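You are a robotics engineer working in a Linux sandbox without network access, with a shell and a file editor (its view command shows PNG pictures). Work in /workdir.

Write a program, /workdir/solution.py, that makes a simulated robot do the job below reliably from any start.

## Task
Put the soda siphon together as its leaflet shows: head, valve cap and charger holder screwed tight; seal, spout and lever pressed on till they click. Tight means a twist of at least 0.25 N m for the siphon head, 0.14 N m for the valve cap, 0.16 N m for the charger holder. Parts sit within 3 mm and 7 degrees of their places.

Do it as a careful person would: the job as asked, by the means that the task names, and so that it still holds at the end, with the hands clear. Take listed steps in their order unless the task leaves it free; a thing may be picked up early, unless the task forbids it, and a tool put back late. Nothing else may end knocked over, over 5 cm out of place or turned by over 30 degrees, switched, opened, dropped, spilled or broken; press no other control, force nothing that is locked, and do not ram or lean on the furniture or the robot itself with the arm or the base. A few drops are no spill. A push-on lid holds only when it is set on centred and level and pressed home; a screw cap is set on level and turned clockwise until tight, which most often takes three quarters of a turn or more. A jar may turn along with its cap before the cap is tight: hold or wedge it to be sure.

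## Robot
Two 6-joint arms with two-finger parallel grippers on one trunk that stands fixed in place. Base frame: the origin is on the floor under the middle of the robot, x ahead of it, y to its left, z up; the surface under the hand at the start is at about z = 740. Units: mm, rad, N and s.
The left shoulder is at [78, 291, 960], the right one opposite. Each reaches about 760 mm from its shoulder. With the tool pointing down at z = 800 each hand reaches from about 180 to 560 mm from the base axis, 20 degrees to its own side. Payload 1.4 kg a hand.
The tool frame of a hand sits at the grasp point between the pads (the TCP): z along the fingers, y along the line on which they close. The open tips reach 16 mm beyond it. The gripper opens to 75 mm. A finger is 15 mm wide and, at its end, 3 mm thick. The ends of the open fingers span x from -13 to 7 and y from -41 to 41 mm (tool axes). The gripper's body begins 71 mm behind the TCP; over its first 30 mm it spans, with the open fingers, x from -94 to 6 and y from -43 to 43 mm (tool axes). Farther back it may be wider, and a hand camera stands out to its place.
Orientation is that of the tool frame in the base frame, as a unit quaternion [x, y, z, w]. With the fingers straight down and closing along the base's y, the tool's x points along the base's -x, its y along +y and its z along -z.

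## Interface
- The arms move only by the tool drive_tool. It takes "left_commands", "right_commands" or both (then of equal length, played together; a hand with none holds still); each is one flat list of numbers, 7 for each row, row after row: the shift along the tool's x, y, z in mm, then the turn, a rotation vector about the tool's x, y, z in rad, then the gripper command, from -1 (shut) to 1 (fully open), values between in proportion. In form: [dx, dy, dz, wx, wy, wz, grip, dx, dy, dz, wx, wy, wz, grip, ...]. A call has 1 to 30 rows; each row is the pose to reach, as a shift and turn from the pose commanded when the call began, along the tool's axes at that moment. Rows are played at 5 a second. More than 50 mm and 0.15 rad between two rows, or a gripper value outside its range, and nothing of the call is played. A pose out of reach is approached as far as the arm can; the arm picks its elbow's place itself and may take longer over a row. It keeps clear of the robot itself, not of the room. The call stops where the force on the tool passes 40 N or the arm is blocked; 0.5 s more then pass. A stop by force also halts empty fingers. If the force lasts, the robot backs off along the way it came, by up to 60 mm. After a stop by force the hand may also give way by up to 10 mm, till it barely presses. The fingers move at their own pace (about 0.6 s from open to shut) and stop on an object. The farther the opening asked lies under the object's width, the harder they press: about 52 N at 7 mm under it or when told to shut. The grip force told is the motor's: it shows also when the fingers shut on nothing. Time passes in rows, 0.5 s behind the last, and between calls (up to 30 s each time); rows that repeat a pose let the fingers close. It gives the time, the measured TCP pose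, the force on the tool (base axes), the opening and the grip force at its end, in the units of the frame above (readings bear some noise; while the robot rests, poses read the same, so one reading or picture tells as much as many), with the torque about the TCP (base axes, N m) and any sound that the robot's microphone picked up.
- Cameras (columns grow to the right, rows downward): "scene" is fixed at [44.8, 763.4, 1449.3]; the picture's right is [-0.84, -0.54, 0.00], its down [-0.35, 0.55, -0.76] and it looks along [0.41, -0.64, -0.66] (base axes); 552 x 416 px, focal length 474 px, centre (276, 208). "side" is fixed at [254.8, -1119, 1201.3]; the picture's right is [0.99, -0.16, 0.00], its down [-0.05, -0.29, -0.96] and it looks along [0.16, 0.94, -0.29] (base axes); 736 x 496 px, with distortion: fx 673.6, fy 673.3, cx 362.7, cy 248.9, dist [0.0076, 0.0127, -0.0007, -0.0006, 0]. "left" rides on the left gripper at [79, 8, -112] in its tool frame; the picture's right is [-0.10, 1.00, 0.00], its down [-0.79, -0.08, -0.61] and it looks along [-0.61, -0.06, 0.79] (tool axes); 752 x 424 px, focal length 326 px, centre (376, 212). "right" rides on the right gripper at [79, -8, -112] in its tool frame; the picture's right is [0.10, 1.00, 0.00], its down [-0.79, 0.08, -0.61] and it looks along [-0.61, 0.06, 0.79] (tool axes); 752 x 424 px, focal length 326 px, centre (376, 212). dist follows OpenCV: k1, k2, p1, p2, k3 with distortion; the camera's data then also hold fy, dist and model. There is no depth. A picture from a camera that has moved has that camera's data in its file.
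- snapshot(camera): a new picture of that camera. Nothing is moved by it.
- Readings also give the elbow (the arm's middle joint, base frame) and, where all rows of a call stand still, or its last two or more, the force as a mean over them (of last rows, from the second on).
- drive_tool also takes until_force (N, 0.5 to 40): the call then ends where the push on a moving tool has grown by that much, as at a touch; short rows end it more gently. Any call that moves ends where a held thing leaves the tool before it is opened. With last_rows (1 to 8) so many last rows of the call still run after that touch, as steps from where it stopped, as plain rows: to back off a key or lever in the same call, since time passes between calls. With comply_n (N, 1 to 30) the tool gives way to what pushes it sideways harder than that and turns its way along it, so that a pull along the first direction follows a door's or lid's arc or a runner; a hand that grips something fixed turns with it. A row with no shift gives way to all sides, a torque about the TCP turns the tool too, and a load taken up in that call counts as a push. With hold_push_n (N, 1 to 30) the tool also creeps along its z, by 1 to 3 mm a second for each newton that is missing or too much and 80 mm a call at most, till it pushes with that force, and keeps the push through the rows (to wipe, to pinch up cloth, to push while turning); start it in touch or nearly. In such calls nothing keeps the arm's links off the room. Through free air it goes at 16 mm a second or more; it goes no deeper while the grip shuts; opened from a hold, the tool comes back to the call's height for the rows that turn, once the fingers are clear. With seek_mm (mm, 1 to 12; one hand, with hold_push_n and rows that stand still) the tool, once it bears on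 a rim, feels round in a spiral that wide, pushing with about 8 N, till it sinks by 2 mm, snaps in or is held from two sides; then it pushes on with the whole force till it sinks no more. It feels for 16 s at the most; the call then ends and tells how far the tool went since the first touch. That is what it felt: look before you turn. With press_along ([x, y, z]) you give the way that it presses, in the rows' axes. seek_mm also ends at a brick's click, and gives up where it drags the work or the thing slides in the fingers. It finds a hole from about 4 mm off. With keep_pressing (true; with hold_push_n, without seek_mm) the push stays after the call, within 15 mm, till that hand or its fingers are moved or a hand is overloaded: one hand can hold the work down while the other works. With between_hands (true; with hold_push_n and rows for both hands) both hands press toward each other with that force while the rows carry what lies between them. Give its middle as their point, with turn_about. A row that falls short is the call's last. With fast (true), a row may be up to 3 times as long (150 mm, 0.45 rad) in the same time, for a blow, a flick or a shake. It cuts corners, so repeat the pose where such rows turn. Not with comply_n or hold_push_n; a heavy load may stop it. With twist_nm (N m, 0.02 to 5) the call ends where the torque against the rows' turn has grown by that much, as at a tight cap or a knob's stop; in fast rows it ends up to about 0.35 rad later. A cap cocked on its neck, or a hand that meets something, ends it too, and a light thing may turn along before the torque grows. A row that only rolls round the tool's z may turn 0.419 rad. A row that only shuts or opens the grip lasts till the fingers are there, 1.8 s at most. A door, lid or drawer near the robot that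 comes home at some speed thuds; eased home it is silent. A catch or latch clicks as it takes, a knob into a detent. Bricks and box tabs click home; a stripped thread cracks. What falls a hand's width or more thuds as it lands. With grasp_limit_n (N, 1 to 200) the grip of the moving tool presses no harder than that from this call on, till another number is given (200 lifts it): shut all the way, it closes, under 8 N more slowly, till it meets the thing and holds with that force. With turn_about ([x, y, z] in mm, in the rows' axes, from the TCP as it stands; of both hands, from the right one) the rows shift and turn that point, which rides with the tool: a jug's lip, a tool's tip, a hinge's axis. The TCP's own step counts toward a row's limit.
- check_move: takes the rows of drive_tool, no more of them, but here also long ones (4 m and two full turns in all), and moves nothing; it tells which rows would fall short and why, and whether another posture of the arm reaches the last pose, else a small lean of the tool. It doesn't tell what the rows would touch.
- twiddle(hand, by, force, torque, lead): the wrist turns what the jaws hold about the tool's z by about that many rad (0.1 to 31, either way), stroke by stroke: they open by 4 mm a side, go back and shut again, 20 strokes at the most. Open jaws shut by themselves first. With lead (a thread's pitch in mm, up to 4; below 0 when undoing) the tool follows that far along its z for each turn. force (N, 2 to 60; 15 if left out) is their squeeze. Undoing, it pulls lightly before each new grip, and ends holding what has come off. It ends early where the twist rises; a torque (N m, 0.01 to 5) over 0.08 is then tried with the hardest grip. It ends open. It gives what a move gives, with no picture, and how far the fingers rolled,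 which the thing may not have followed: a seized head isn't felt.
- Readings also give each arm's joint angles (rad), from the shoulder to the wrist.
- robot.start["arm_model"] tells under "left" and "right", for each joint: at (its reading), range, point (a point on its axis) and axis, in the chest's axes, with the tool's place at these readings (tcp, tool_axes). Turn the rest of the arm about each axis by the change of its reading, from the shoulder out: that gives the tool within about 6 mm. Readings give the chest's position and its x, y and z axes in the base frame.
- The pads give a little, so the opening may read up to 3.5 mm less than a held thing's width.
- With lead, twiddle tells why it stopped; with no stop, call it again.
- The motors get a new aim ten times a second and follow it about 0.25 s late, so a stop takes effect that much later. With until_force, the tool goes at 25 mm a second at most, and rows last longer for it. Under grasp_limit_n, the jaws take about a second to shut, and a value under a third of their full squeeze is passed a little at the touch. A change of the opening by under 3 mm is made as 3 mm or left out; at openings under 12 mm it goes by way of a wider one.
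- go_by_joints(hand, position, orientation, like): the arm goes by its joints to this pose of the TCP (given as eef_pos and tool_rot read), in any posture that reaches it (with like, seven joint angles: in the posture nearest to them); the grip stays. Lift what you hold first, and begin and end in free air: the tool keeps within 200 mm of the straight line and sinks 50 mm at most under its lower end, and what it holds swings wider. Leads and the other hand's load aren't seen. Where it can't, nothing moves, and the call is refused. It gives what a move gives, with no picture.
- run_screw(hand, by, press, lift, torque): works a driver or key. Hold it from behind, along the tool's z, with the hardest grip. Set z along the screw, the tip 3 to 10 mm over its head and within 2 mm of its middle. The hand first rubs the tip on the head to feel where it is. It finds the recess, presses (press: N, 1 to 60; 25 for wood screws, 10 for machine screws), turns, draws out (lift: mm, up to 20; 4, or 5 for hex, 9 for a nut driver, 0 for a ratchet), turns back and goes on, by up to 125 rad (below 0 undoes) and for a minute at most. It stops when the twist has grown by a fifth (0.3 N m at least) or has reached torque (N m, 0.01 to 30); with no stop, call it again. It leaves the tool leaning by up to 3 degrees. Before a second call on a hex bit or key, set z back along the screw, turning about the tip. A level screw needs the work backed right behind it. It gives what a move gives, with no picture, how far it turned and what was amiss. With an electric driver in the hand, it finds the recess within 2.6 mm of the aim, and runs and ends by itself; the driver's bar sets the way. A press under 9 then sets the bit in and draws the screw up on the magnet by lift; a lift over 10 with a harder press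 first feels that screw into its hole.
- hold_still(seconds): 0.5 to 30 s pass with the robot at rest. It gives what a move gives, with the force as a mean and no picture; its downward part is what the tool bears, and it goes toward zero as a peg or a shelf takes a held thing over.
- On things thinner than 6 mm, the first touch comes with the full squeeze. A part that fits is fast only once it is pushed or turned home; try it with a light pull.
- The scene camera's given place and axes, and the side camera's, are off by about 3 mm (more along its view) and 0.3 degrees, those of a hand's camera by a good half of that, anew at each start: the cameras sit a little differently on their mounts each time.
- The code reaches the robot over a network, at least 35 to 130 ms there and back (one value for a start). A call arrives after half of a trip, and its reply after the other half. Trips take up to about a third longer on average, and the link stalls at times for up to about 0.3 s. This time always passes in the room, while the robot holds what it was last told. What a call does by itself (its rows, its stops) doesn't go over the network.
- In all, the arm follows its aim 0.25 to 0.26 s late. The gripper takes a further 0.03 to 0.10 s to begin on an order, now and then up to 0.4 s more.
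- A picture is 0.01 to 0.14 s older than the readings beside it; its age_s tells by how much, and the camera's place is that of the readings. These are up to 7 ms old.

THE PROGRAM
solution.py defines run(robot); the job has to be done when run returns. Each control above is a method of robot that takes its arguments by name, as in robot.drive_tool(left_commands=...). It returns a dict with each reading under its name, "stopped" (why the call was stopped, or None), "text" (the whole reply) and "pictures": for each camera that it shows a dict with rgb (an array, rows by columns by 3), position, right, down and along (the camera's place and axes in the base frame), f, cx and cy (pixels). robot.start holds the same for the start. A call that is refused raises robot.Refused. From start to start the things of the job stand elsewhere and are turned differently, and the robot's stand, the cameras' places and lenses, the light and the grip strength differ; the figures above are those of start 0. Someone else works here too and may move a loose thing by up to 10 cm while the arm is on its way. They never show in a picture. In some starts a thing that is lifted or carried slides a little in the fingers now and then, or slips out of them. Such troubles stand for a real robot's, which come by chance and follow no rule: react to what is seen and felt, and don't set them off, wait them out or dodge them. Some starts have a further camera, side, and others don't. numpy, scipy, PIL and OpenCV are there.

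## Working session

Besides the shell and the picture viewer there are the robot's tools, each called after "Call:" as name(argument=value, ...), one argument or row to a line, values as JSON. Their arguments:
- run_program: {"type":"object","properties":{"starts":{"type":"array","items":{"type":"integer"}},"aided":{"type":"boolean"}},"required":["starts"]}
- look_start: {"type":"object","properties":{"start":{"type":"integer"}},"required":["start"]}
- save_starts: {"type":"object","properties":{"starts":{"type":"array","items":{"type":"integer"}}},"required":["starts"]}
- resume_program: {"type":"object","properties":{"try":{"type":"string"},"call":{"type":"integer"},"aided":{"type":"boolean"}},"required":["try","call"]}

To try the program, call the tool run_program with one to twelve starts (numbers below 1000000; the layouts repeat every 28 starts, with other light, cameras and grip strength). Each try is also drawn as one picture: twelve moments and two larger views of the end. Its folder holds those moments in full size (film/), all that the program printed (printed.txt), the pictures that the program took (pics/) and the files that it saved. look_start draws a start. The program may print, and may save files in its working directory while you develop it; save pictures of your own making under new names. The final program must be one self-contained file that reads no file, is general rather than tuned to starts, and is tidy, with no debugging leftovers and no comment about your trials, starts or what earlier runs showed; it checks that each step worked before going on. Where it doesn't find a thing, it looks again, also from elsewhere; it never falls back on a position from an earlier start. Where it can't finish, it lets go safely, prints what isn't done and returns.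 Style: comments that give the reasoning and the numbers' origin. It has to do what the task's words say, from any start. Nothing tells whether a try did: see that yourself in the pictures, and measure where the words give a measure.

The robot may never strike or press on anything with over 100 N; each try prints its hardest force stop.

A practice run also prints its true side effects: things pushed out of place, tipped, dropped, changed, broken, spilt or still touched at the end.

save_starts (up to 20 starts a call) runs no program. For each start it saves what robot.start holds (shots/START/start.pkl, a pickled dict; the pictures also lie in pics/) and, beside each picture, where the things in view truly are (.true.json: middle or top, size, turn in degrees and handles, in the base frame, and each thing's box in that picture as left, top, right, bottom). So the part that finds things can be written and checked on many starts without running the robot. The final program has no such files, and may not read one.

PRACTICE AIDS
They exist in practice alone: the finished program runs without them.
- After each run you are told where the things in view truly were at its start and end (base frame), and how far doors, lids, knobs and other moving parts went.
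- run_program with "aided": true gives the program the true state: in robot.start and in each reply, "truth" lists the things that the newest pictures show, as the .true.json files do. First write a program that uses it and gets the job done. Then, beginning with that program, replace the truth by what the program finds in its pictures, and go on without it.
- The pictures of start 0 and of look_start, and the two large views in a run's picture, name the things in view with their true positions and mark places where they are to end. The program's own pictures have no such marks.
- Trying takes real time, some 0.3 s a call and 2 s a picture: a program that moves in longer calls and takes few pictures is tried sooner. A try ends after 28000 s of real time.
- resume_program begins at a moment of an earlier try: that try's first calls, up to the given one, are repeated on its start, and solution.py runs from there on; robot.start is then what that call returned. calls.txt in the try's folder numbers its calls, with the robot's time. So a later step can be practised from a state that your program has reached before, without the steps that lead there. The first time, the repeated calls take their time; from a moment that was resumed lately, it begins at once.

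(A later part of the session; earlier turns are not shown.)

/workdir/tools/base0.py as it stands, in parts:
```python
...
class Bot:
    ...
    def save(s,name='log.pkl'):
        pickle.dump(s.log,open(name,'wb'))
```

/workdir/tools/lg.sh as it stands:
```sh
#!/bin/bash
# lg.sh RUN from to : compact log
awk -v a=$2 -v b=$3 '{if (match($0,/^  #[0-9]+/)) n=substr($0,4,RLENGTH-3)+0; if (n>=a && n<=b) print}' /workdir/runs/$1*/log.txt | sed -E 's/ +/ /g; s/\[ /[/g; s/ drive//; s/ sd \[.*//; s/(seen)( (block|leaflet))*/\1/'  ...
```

```bash
cd /workdir; cat tools/shm.py; rm -f view/a.png; python tools/shm.py 042_start2821:431 042_start2821:557 042_start2820:301 042_start2820:628
```

```text
# shm.py RUN:n .. : overlays of whole pictures from several runs, two a row
import sys,glob
from PIL import Image
ns=sys.argv[1:]; W=Image.new('RGB',(752*2,424*((len(ns)+1)//2)))
for i,a in enumerate(ns):
    r,n=a.split(':'); d=glob.glob(f'/workdir/runs/{r}*')[0]; W.paste(Image.open(f'{d}/o{int(n):04d}.jpg').resize((752,424),Image.LANCZOS),(752*(i%2),424*(i//2)))
W.save('/workdir/view/a.png')
```

View /workdir/view/a.png

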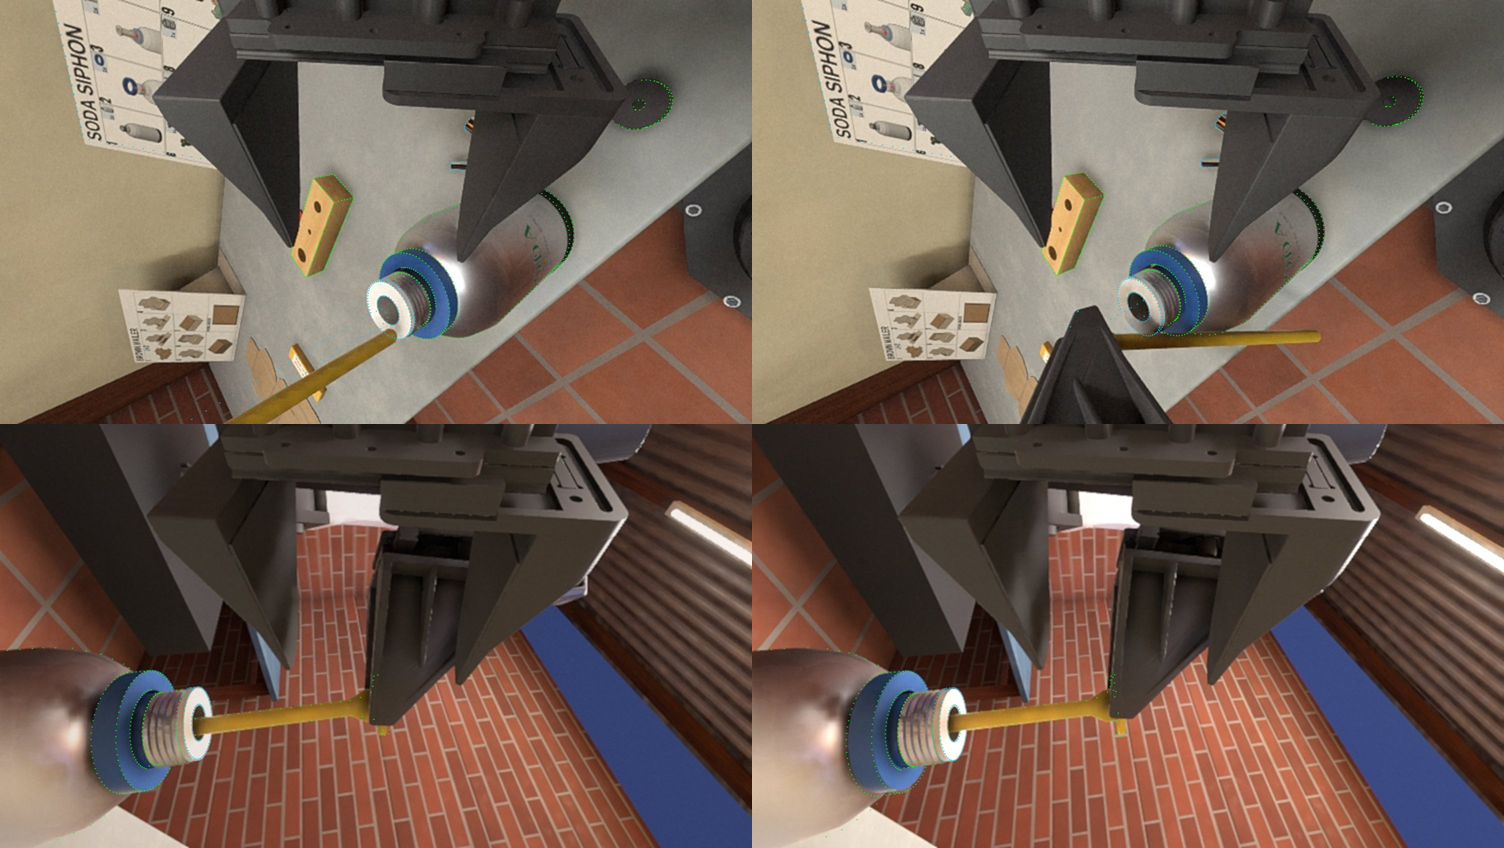

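```bash
cd /workdir; grep -E 'look' runs/042_start2821/log.txt | sed -E 's/ +/ /g' | awk '/riser rel/' | head -12 | cut -c1-200; grep -E 'look' runs/042_start2820/log.txt | sed -E 's/ +/ /g' | awk '/riser rel/' | head -14 | cut -c1-200;  grep -E '^(>>|<<|!!|PECK)' runs/042_start2820/log.txt | sed -E 's/ +/ /g' | awk '/insert riser/{p=1} p' | head -8 | cut -c1-150; ls runs/042_start2821/pics | sed -n '90,130p' | grep png | tr '\n' ' '; grep -n snapshot runs/042_start2821/calls.txt | awk '{print NR": "$0}' | grep -E ':(41[0-9]|42[0-9]|43[0-9]) '
```

```text
 #389 look l seen RISER | riser rel [330.33 -6.4 5.82 2.91 57.05] sd [ 1.29 1.99 21.14 0.35 3.64 0.76]
 #393 look l seen blo RISER hol | riser rel [ 53.9 128.25 13.03 0.24 57.15] sd [7.04 4.47 3.54 1.85 3.16 0.83]
 #419 look l seen RISER | riser rel [ 59.79 129.38 9.82 2.14 57.1 ] sd [8.53 1.42 3.75 0.46 3.65 0.76]
 #427 look l seen RISER | riser rel [ 8.68 1.07 180.04 -2.81 0.06] sd [1.82 2.01 1.44 0.48 0.36 3.83]
 #427 look r seen col blo BOTTLE cap | riser rel [ 8.66 0.81 180.04 -2.81 0.06] sd [1.64 1.87 1.44 0.48 0.36 3.71]
 #431 look l seen RISER | riser rel [ 0.09 0.75 174.3 0.18 -0.06] sd [1.5 1.84 1.36 0.5 0.29 3.72]
 #431 look r seen col blo BOTTLE cap | riser rel [ 0.04 0.7 174.3 0.18 -0.06] sd [1.49 1.83 1.36 0.5 0.29 3.62]
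 #481 look l seen RISER | riser rel [ -5.55 0.21 168.68 1.84 -0.41] sd [1.55 2.39 1.36 0.74 0.32 3.62]
 #481 look r seen col blo BOTTLE | MISSED cap | riser rel [ -5.84 0.43 168.68 1.84 -0.41] sd [1.53 2.38 1.36 0.74 0.32 3.59]
 #557 look l seen BOTTLE | riser rel [-2.67 -0.88 34.53 0.56 0.27] sd [0.57 3.72 0.62 1.23 0.19 3.6 ]
 #557 look r seen col blo BOTTLE cap | riser rel [-2.73 -0.88 34.53 0.56 0.26] sd [0.57 3.72 0.62 1.23 0.19 3.12]
 #603 look l seen BOTTLE | MISSED col | riser rel [-4.42 3.35 16.94 1.03 -1.5 ] sd [0.81 4.84 0.8 1.59 0.27 2.88]
 #168 look l seen RISER | riser rel [108.81 98.66 16.52 -12.65 -55.87] sd [5.44 1.31 3.8 0.41 2.52 0.71]
 #176 look l seen RISER | riser rel [ -2.33 0.13 178.87 -0.28 -0.23] sd [2.17 2.26 1.48 0.56 0.36 2.79]
 #176 look r seen col RISER | riser rel [ 4.81 5.23 180.7 -2.09 -1.02] sd [0.99 0.18 0.38 0.14 0.36 2.77]
 #180 look l seen RISER | riser rel [ -2.23 -1. 173.54 0.74 0.6 ] sd [1.1 1.13 0.67 0.33 0.33 2.77]
 #180 look r seen col RISER BOTTLE | riser rel [ -0.47 -0.97 173.98 0.18 0.49] sd [0.78 0.14 0.3 0.1 0.31 2.77]
 #232 look l seen RISER | riser rel [ 1.12 0.09 86.83 -0.35 0.22] sd [1.63 1.92 1.14 0.54 0.37 2.78]
 #232 look r seen col RISER BOTTLE | riser rel [ 1.74 -0.59 89.16 -0.67 0.3 ] sd [1.41 0.23 0.27 0.11 0.35 2.74]
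 #265 look l seen RISER | riser rel [-1.59 -0.8 89.97 0.68 0.58] sd [1.5 1.69 0.72 0.52 0.35 2.76]
 #265 look r seen col RISER BOTTLE | riser rel [-0.29 0.69 90.54 0.28 0.3 ] sd [1.35 0.25 0.22 0.11 0.32 2.73]
 #301 look l seen RISER | riser rel [-0.89 -3.3 88.2 0.63 0.76] sd [1.5 1.8 0.75 0.54 0.34 2.75]
 #301 look r seen col RISER BOTTLE | riser rel [ 3.25 -2.32 89.83 -0.41 0.34] sd [1.41 0.3 0.24 0.11 0.32 2.72]
 #342 look l seen RISER | riser rel [ -4.56 -3.28 181.59 1.57 1.09] sd [1.6 2.01 1.06 0.56 0.33 2.85]
 #342 look r seen col RISER BOTTLE | riser rel [ 1.69 1.56 182.59 -0.56 -0.21] sd [0.83 0.15 0.29 0.09 0.31 2.73]
 #346 look l seen RISER | riser rel [ -1.32 1.18 173.79 0.41 -0.05] sd [0.89 0.99 0.42 0.32 0.3 2.73]
>> insert riser
PECK riser False aim [0. 0.] from [ -0. -0.43 171.47 0.12 -0.1 ] to [ 0.01 -0.07 85.12 0.25 -0.14]
PECK riser False aim [-0.18 0.17] from [ 0.28 -0.09 87.69 -0.17 0.13] to [-2.12 0.76 82.14 0.12 -0.01]
PECK riser False aim [ 0.03 -0.35] from [ 0.1 -0.75 84.77 0.04 0.05] to [-0.67 -0.12 83.14 0.1 0.14]
PECK riser False aim [0.26 0.34] from [ 0.18 0.61 85.26 -0.27 -0.12] to [-0.45 0.67 82.64 -0.16 -0.17]
PECK riser False aim [-0.49 -0.09] from [-0.17 -0.38 85.44 -0.26 -0.11] to [-1.7 1.29 81.52 0.05 -0.28]
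PECK riser False aim [ 0.47 -0.3 ] from [ 1.36 -0.38 86.72 -0.47 0.2 ] to [ 1.36 -0.38 86.72 -0.47 0.2 ]
PECK riser False aim [-0.16 0.59] from [-0.57 0.54 89.43 0.41 -0.06] to [-1.6 0.99 87.26 0.48 -0.27]
336_right.png 381_left.png 382_right.png 405_left.png 406_right.png 409_left.png 410_right.png 416_left.png 418_left.png 428_left.png 432_left.png 438_left.png 441_left.png 444_left.png 449_left.png 451_left.png 460_left.png 468_left.png 469_right.png 472_left.png 473_right.png 56: 410:410 570.6 s snapshot
57: 419:419 580.8 s snapshot
58: 426:426 602.0 s snapshot
59: 427:427 602.1 s snapshot
60: 430:430 606.4 s snapshot
61: 431:431 606.5 s snapshot
```

```bash
cd /workdir; rm -f view/a.png; python - <<'E'
from PIL import Image
W=Image.new('RGB',(1500,1000))
for i,(n,box) in enumerate([(176,(100,350,1504,848)),(180,(100,350,1504,848))]):
    W.paste(Image.open(f'/workdir/runs/042_start2820/o{n:04d}.jpg').crop(box),(0,500*i))
W.save('/workdir/view/a.png')
E
```

```text
(no output)
```

View /workdir/view/a.png

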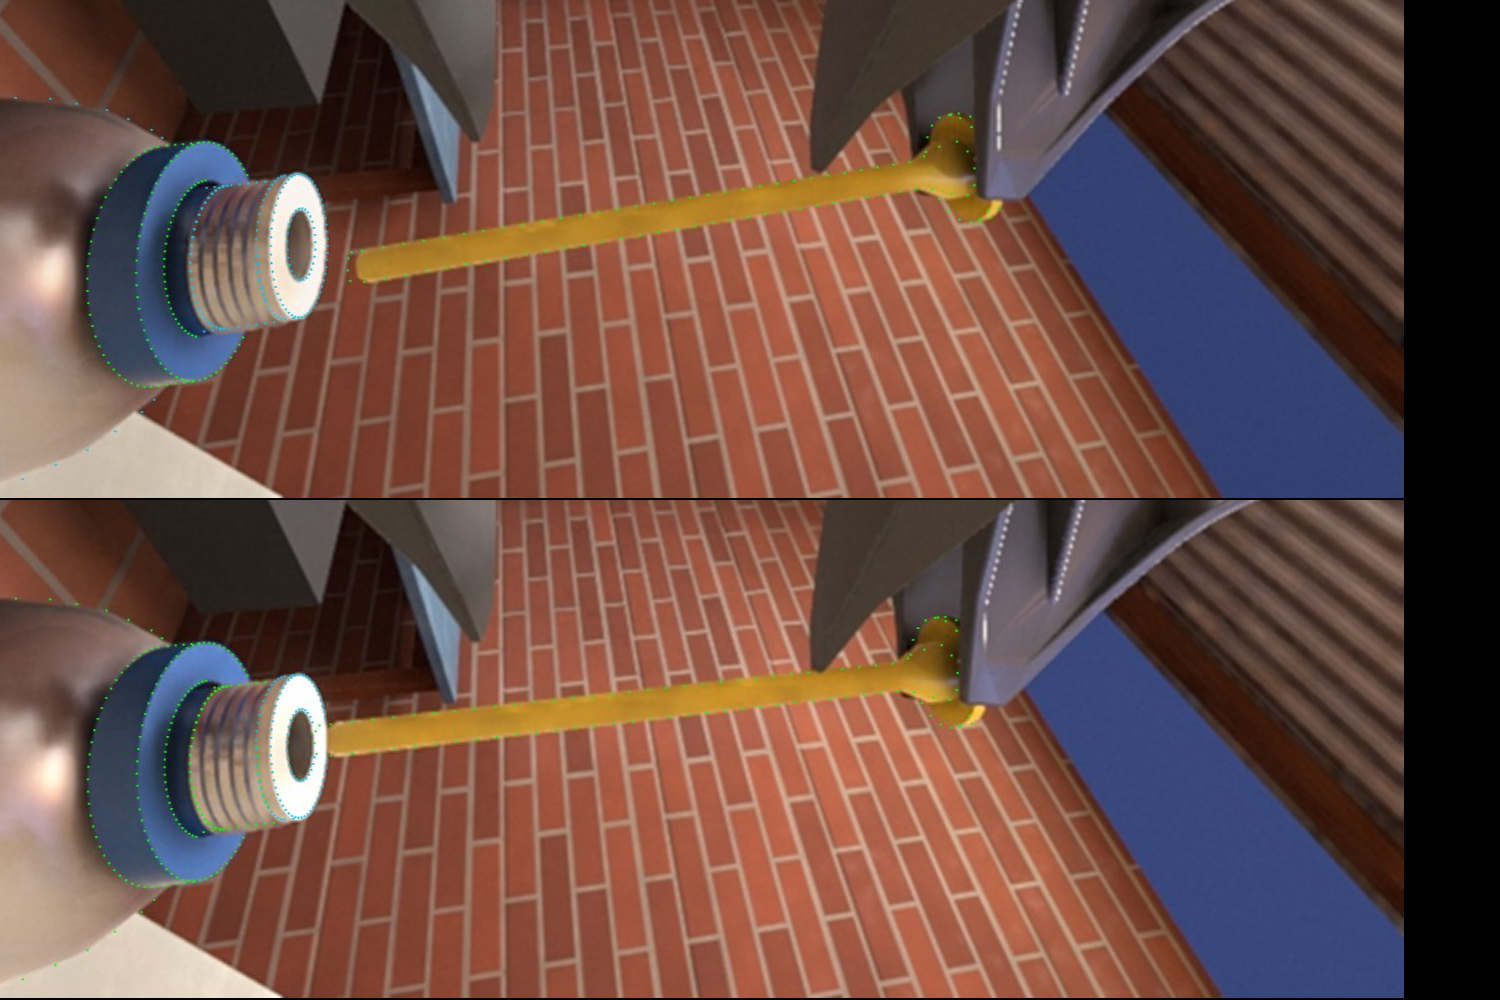

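```bash
cd /workdir; tools/lg.sh 042_start2821 732 760 210; echo; tools/lg.sh 042_start2818 410 428 210
```

```text
 #732 look l seen BOTTLE 
 #732 look r seen hea col blo RISER hol BOTTLE pis 
<< sits True False
<< release riser [0.2 0.1 1.4 0.3 -0.4] yaw 76.6 {'riser': ([345.0, 61.0, 846.0], [756.0, 936.0], 0, 158.0), 'head': ([728.0, -178.0, 771.0], [740.0, 802.0], 0, -174.0)}
CHECKPOINT 732_mount_gasket 732
>> mount gasket
>> orient gasket
>> pick gasket
 #733 988.4 r n22 [199.8 -300.95 -216.2 0.46 -0.09 0.89 1. ] -> [302.2, -423.8, 1025.6] F [1.4, -0.2, -0.8] M [0.01, -0.04, -0.01] w 75.0 0.0 
 #734 990.1 l n4 [-58.24 0.05 -14.41 0. 0. 0. 1. ] -> [327.8, 69.6, 985.9] F [0.2, 0.9, -2.0] M [-0.04, 0.0, -0.02] w 74.7 0.0 
 #735 994.8 l n21 [90.88 287.65 254.37 -0.06 0.71 -0.11 1. ] -> [570.8, 339.3, 839.5] F [-4.2, 0.2, 0.8] M [0.05, 0.01, 0.06] w 74.7 0.1 
 #736 996.2 l n4 [-0.54 -0.98 74.6 0.01 0.01 0.01 1. ] -> [613.8, 335.2, 777.3] F [-1.7, 0.0, 1.3] M [0.02, 0.1, 0.01] w 74.7 0.1 
 #737 997.2 l n2 [-0.95 2.96 -1.19 -0. -0.01 -0.01 1. ] -> [614.8, 338.3, 777.7] F [0.1, -0.4, 0.2] M [0.03, 0.03, 0.0] w 74.7 0.0 
 #738 look l seen blo 
!! pick the gasket isn't where it was
!! mount the gasket isn't where it was
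>> back_off
 #739 998.7 l n3 [0. 0. 0. 0. 0. 0. 1.] -> [614.8, 338.4, 777.7] F [0.8, 0.0, 0.7] M [0.02, 0.04, 0.01] w 74.7 0.1 
 #740 1000.3 l n5 [4.06 -1.64 -44.77 0. -0. -0. 1. ] -> [587.5, 339.3, 812.8] F [5.7, 0.7, -2.4] M [0.07, -0.09, 0.05] w 74.7 0.1 
>> recover
>> seek gasket
>> inspect gasket
 #741 1003.7 l n13 [-34.02 -14.86 23.97 -0.07 -0.2 -0.91 1. ] -> [627.7, 325.3, 816.9] F [2.6, 0.8, 0.6] M [0.02, 0.11, -0.07] w 74.7 0.1 
 #742 1006.7 l n12 [-27.96 -27.93 16.28 0.08 -0.15 -0.72 1. ] -> [666.1, 333.6, 829.2] F [0.3, -0.4, 1.6] M [0.01, 0.04, -0.04] w 74.7 0.0 
 #743 look l seen 
 #744 1011.8 l n20 [-4.82 33.9 -1.44 0.03 0.03 1.42 1. ] -> [643.2, 335.3, 805.8] F [-6.6, -0.9, 0.9] M [-0.06, -0.07, 0.01] w 74.7 0.1 
 #745 1016.4 l n20 [-34.32 10.28 0.29 0.04 -0.01 1.32 1. ] -> [660.5, 354.8, 831.6] F [-5.3, 1.0, 1.0] M [-0.06, 0.01, 0.03] w 74.7 0.0 
 #746 look l seen 
CHECKPOINT 746_mount_gasket 746
>> mount gasket
>> orient gasket
>> pick gasket
 #747 1019.2 l n4 [-16.63 43.31 -38.05 0. 0. 0. 1. ] -> [660.5, 352.5, 887.6] F [-0.1, 1.2, -2.2] M [-0.04, -0.06, 0.01] w 74.7 0.0 
 #748 1023.5 l n19 [33.93 -111.65 30.51 0.27 0.17 -1.14 1. ] -> [614.2, 334.7, 782.3] F [-2.2, -0.7, -2.0] M [0.06, -0.02, -0.02] w 74.7 0.0 
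 #749 1024.5 l n2 [2.55 -0.72 2.74 0. -0. -0.01 1. ] -> [611.8, 333.7, 778.8] F [-0.3, 0.2, 0.5] M [0.01, 0.06, -0.03] w 74.7 0.0 
 #750 look l seen blo 
!! pick the gasket isn't where it was
!! mount the gasket isn't where it was
>> back_off
 #751 1026.0 l n3 [0. 0. 0. 0. 0. 0. 1.] -> [611.8, 333.7, 778.8] F [0.1, 0.0, 0.3] M [0.01, 0.01, -0.03] w 74.7 0.0 
 #752 1027.6 l n5 [4.17 -1.22 -44.78 -0. 0. -0. 1. ] -> [586.1, 331.8, 812.4] F [7.4, -0.1, -2.0] M [0.06, -0.06, 0.01] w 74.7 0.2 
>> recover
>> seek gasket
>> inspect gasket
 #753 1031.0 l n13 [-35.65 -14.59 23.35 -0.04 -0.19 -0.89 1. ] -> [627.3, 320.8, 816.6] F [0.0, 0.3, 1.6] M [-0.01, 0.08, -0.03] w 74.7 0.0 
 #754 1034.0 l n12 [-29.29 -28.83 16.1 0.09 -0.13 -0.7 1. ] -> [667.5, 333.1, 830.6] F [-2.5, 0.0, 0.5] M [0.02, 0.06, 0.0] w 74.7 0.0 
 #755 look l seen 
 #756 1039.1 l n20 [-4.03 35.18 -2.1 0.04 0.03 1.42 1. ] -> [642.6, 332.4, 806.9] F [-5.6, -1.3, 1.8] M [-0.03, -0.09, -0.01] w 74.7 0.0 
 #757 1043.7 l n20 [-33.72 10.55 0.79 0.04 -0.02 1.33 1. ] -> [659.6, 350.9, 830.5] F [-0.6, 0.2, 0.4] M [-0.03, 0.0, -0.01] w 74.7 0.0 
 #758 look l seen 
CHECKPOINT 758_mount_gasket 758
>> mount gasket
>> orient gasket
>> pick gasket
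 #759 1046.7 l n4 [-16.87 43.41 -37.83 0. 0. 0. 1. ] -> [661.1, 348.4, 889.7] F [-0.3, 0.4, -1.8] M [-0.02, -0.04, -0.02] w 74.7 0.1 
 #760 1051.1 l n19 [33.59 -99.86 31. 0.38 0.32 -1.1 1. ] -> [619.8, 338.0, 791.0] F [-4.4, -0.4, 1.0] M [0.03, -0.03, -0.01] w 74.7 0.1 

 #410 look l seen col GASKET BOTTLE cap 
 #410 look r seen hea col GASKET hol BOTTLE lev 
<< sits True False
<< release gasket [-0.1 0.9 1.9 -0.2 -0.5] yaw -101.8 {'gasket': ([387.0, -65.0, 937.0], [933.0, 940.0], 1, -130.0), 'head': ([721.0, -359.0, 771.0], [740.0, 802.0], 0, -3.0)}
CHECKPOINT 410_mount_head 410
>> mount head
>> orient head
>> pick head
 #411 707.9 l n19 [152.14 -82.88 -230.19 -0.62 0.27 -1.12 0.07] -> [420.4, 261.0, 1004.1] F [6.0, 0.2, 2.5] M [0.01, -0.02, -0.02] w 39.7 0.0 
 #412 712.0 l n18 [164.89 54.79 -103.4 -0.51 0.06 -1.03 0.07] -> [303.2, 423.5, 1025.5] F [3.0, 1.8, 2.1] M [0.0, -0.05, -0.05] w 39.7 0.2 
 #413 715.2 r n12 [-129.35 90.21 151.42 -0.12 -0.03 -0.4 1. ] -> [523.3, -183.0, 921.9] F [-5.9, -1.1, 0.5] M [-0.02, 0.1, -0.07] w 74.5 0.1 
 #414 718.2 r n12 [-125.66 -142.1 166.74 -0.03 -0.19 -0.44 1. ] -> [667.7, -364.1, 830.8] F [-3.9, 0.2, 2.1] M [-0.02, 0.06, -0.03] w 74.5 0.1 
 #415 719.2 r n2 [-0.43 -4.36 1.5 0.01 -0.01 -0.01 1. ] -> [669.9, -368.2, 829.8] F [-6.8, 1.6, 1.6] M [0.05, 0.05, -0.05] w 74.5 0.0 
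 #416 look r seen HEAD 
 #417 721.3 r n4 [-0.31 -1.23 25.97 0. 0. 0. -0.03] -> [691.4, -371.4, 815.3] F [-2.8, 0.8, 2.1] M [-0.06, 0.03, -0.02] w 38.6 0.1 
 #418 look r seen | MISSED HEAD
!! pick the head isn't where it was
!! mount the head isn't where it was
>> back_off
 #419 723.7 r n3 [0. 0. 0. 0. 0. 0. 0.22] -> [689.6, -371.4, 811.9] F [-3.0, 0.8, 0.1] M [0.0, 0.01, 0.02] w 45.5 0.1 
 #420 725.3 r n5 [-0.78 1.32 -44.73 -0. 0. 0. 0.22] -> [656.3, -367.4, 840.5] F [5.7, 0.1, -1.9] M [0.04, 0.05, -0.04] w 45.5 0.0 
>> recover
>> seek head
>> inspect head
 #421 728.6 r n13 [-9.17 34.14 -30.87 0.12 0.12 0.92 1. ] -> [641.5, -334.2, 866.6] F [7.3, -0.9, -1.2] M [-0.01, -0.01, 0.07] w 74.5 0.0 
 #422 731.8 r n13 [-5.4 18.94 -29.22 0.16 -0.01 0.81 1. ] -> [635.4, -324.4, 899.8] F [-0.4, -0.5, -2.1] M [0.02, -0.05, 0.04] w 74.5 0.1 
 #423 look r seen sea 
 #424 737.7 r n23 [-35.06 4.05 9.11 -0.25 -0.06 -1.61 1. ] -> [635.3, -361.2, 895.6] F [5.5, -0.6, 0.4] M [0.04, 0.11, -0.04] w 74.5 0.1 
 #425 742.7 r n22 [-78.33 -36.08 6.58 0.04 -0.22 -1.43 1. ] -> [689.1, -406.5, 944.0] F [2.9, 0.4, 1.0] M [0.04, 0.04, -0.06] w 74.5 0.1 
 #426 look r seen 
CHECKPOINT 426_mount_head 426
>> mount head
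>> orient head
>> pick head
 #427 752.6 r n20 [-6.67 111.1 48.69 0.01 0.14 1.3 1. ] -> [670.4, -367.9, 832.4] F [-1.2, 0.8, 2.8] M [0.0, 0.02, 0.04] w 74.5 0.1 
 #428 753.6 r n2 [1.03 0.54 1.32 0.01 0. 0.02 1. ] -> [670.7, -367.4, 830.3] F [-5.9, 0.0, 1.2] M [0.02, 0.01, 0.04] w 74.5 0.1 
```

```bash
cd /workdir; rm -f view/a.png; python tools/shm.py 042_start2821:738 042_start2821:743 042_start2818:416 042_start2818:418; grep -h -E '^(!! (pick|insert|release|set_down|screw|press|carry|turn_siphon|move_bottle|seek))|^  #[0-9]+ look.*MISSED.*[A-Z]{3}' runs/042_start28{18,20,25,24,61,19,22}/log.txt | sed -E 's/ +/ /g' | cut -c1-70 | grep -B1 '^!!' | grep -v '^--' | head -120
```

```text
!! pick the riser isn't where it was
 #418 look r seen | MISSED HEAD
!! pick the head isn't where it was
 #429 look r seen | MISSED HEAD
!! pick the head isn't where it was
 #440 look r seen | MISSED HEAD
!! pick the head isn't where it was
 #454 look r seen | MISSED HEAD
!! pick the head isn't where it was
 #772 look r seen sea cap | MISSED SPRING
!! pick the spring isn't where it was
 #1075 look r seen HEAD hol sea cap | MISSED SPOUT
!! press the right arm was stopped
!! press the spout doesn't come to point the right way
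 #1213 look l seen | MISSED blo SEAL
!! press the seal doesn't click
 #1719 look r seen | MISSED hol LEVER
!! press the bottle isn't where it was
!! seek the bottle is nowhere to be seen
!! seek the bottle is nowhere to be seen
!! seek the bottle is nowhere to be seen
!! seek the bottle is nowhere to be seen
!! seek the bottle is nowhere to be seen
!! seek the bottle is nowhere to be seen
!! insert the riser doesn't go in
!! insert the riser doesn't go in
!! insert the riser doesn't go in
 #827 look r seen col blo BOTTLE pis | MISSED GASKET
!! release the gasket doesn't sit as it should
 #888 look l seen hol sea | MISSED HEAD
!! pick the head isn't where it was
 #948 look r seen col blo BOTTLE | MISSED HEAD | head rel [-1.38 -0.13
!! insert the head has turned in the fingers
 #1136 look r seen blo BOTTLE | MISSED HEAD | head rel [-1.43 0.03 12.
!! insert the head doesn't go in
 #1259 look l seen blo | MISSED HEAD | head rel [-0.47 0.11 17.16 0.05
!! insert the head doesn't go in
 #1481 look r seen col blo BOTTLE | MISSED HEAD
!! screw the head jams before it is home
 #2014 look r seen cap | MISSED SPOUT | spout rel [-5.84 -3.82 1.52 0.
!! release the left arm can't reach where it should
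 #291 look r seen | MISSED HEAD
!! pick the head isn't where it was
 #300 look r seen | MISSED HEAD
!! pick the head isn't where it was
 #310 look r seen | MISSED HEAD
!! pick the head isn't where it was
 #331 look r seen | MISSED HEAD
!! pick the head isn't where it was
 #383 look l seen col BOTTLE sea | MISSED HEAD | head rel [-1.89 3.05 
!! insert the head has turned in the fingers
 #390 look r seen blo | MISSED HEAD | head rel [ 110.79 -102.57 -142.0
!! set_down the head doesn't come down on the table
 #415 look l seen col blo BOTTLE pis | MISSED HEAD | head rel [ 1.3 0.
!! insert the head has turned in the fingers
!! set_down the right arm was stopped
!! pick the collar isn't where it was
!! pick the collar isn't where it was
!! pick the collar isn't where it was
!! pick the collar isn't where it was
!! pick the collar isn't where it was
!! pick the collar isn't where it was
!! pick the collar isn't where it was
 #404 look l seen col blo BOTTLE | MISSED HEAD | head rel [-1.16 -0.44
!! pick the cap isn't where it was
 #918 look r seen hol | MISSED SPOUT | spout rel [ -11.61 -343.85 -181
!! set_down the spout can't be set down
!! carry the spout can't be set down
!! set_down the spout can't be set down
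!! carry the spout can't be set down
!! set_down the spout can't be set down
!! set_down the spout can't be set down
!! carry the spout can't be set down
!! set_down the spout can't be set down
!! carry the spout can't be set down
!! set_down the spout can't be set down
!! set_down the spout can't be set down
!! carry the spout can't be set down
!! set_down the spout can't be set down
!! set_down the spout can't be set down
!! set_down the spout can't be set down
!! set_down the spout can't be set down
!! set_down the spout can't be set down
!! set_down the spout can't be set down
!! set_down the spout can't be set down
 #224 look l seen BOTTLE | MISSED SLEEVE | sleeve rel [10.55 2.6 46.28
!! insert the sleeve has turned in the fingers
 #560 look l seen col BOTTLE cap pis | MISSED HEAD | head rel [ 4.42 -
!! insert the head has turned in the fingers
 #573 look l seen BOTTLE lev pis | MISSED HEAD | head rel [-0.1 -0.4 3
!! insert the head has turned in the fingers
 #754 look l seen cap lev pis | MISSED HEAD | head rel [-0.55 0.16 15.
!! insert the head doesn't go in
 #815 look l seen pis | MISSED HEAD | head rel [-1.38 2.05 43.27 0.66 
!! insert the head doesn't go in
!! insert the head doesn't go in
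 #1298 look r seen col blo BOTTLE pis | MISSED HEAD | head rel [ 1.23 
!! insert the head has turned in the fingers
 #1467 look l seen blo | MISSED HEAD | head rel [-0.39 1. 27.68 -0.05 
!! insert the head doesn't go in
 #165 look r seen blo sea | MISSED BOTTLE | sleeve rel [-12.76 5.54 51
!! insert the bottle isn't where it was
 #384 look r seen col gas blo BOTTLE sea lev | MISSED HEAD | head rel 
!! insert the head has turned in the fingers
 #395 look r seen col gas BOTTLE sea | MISSED HEAD | head rel [-2.62 -
!! insert the head has turned in the fingers
 #402 look l seen lev | MISSED HEAD | head rel [ 202.88 -128.37 -141.5
!! insert the head doesn't go in
!! insert the head doesn't go in
!! insert the head doesn't go in
 #1042 look l seen hol lev pis | MISSED HEAD
!! pick the head isn't where it was
 #1060 look l seen sea cap | MISSED HEAD
!! pick the head isn't where it was
```

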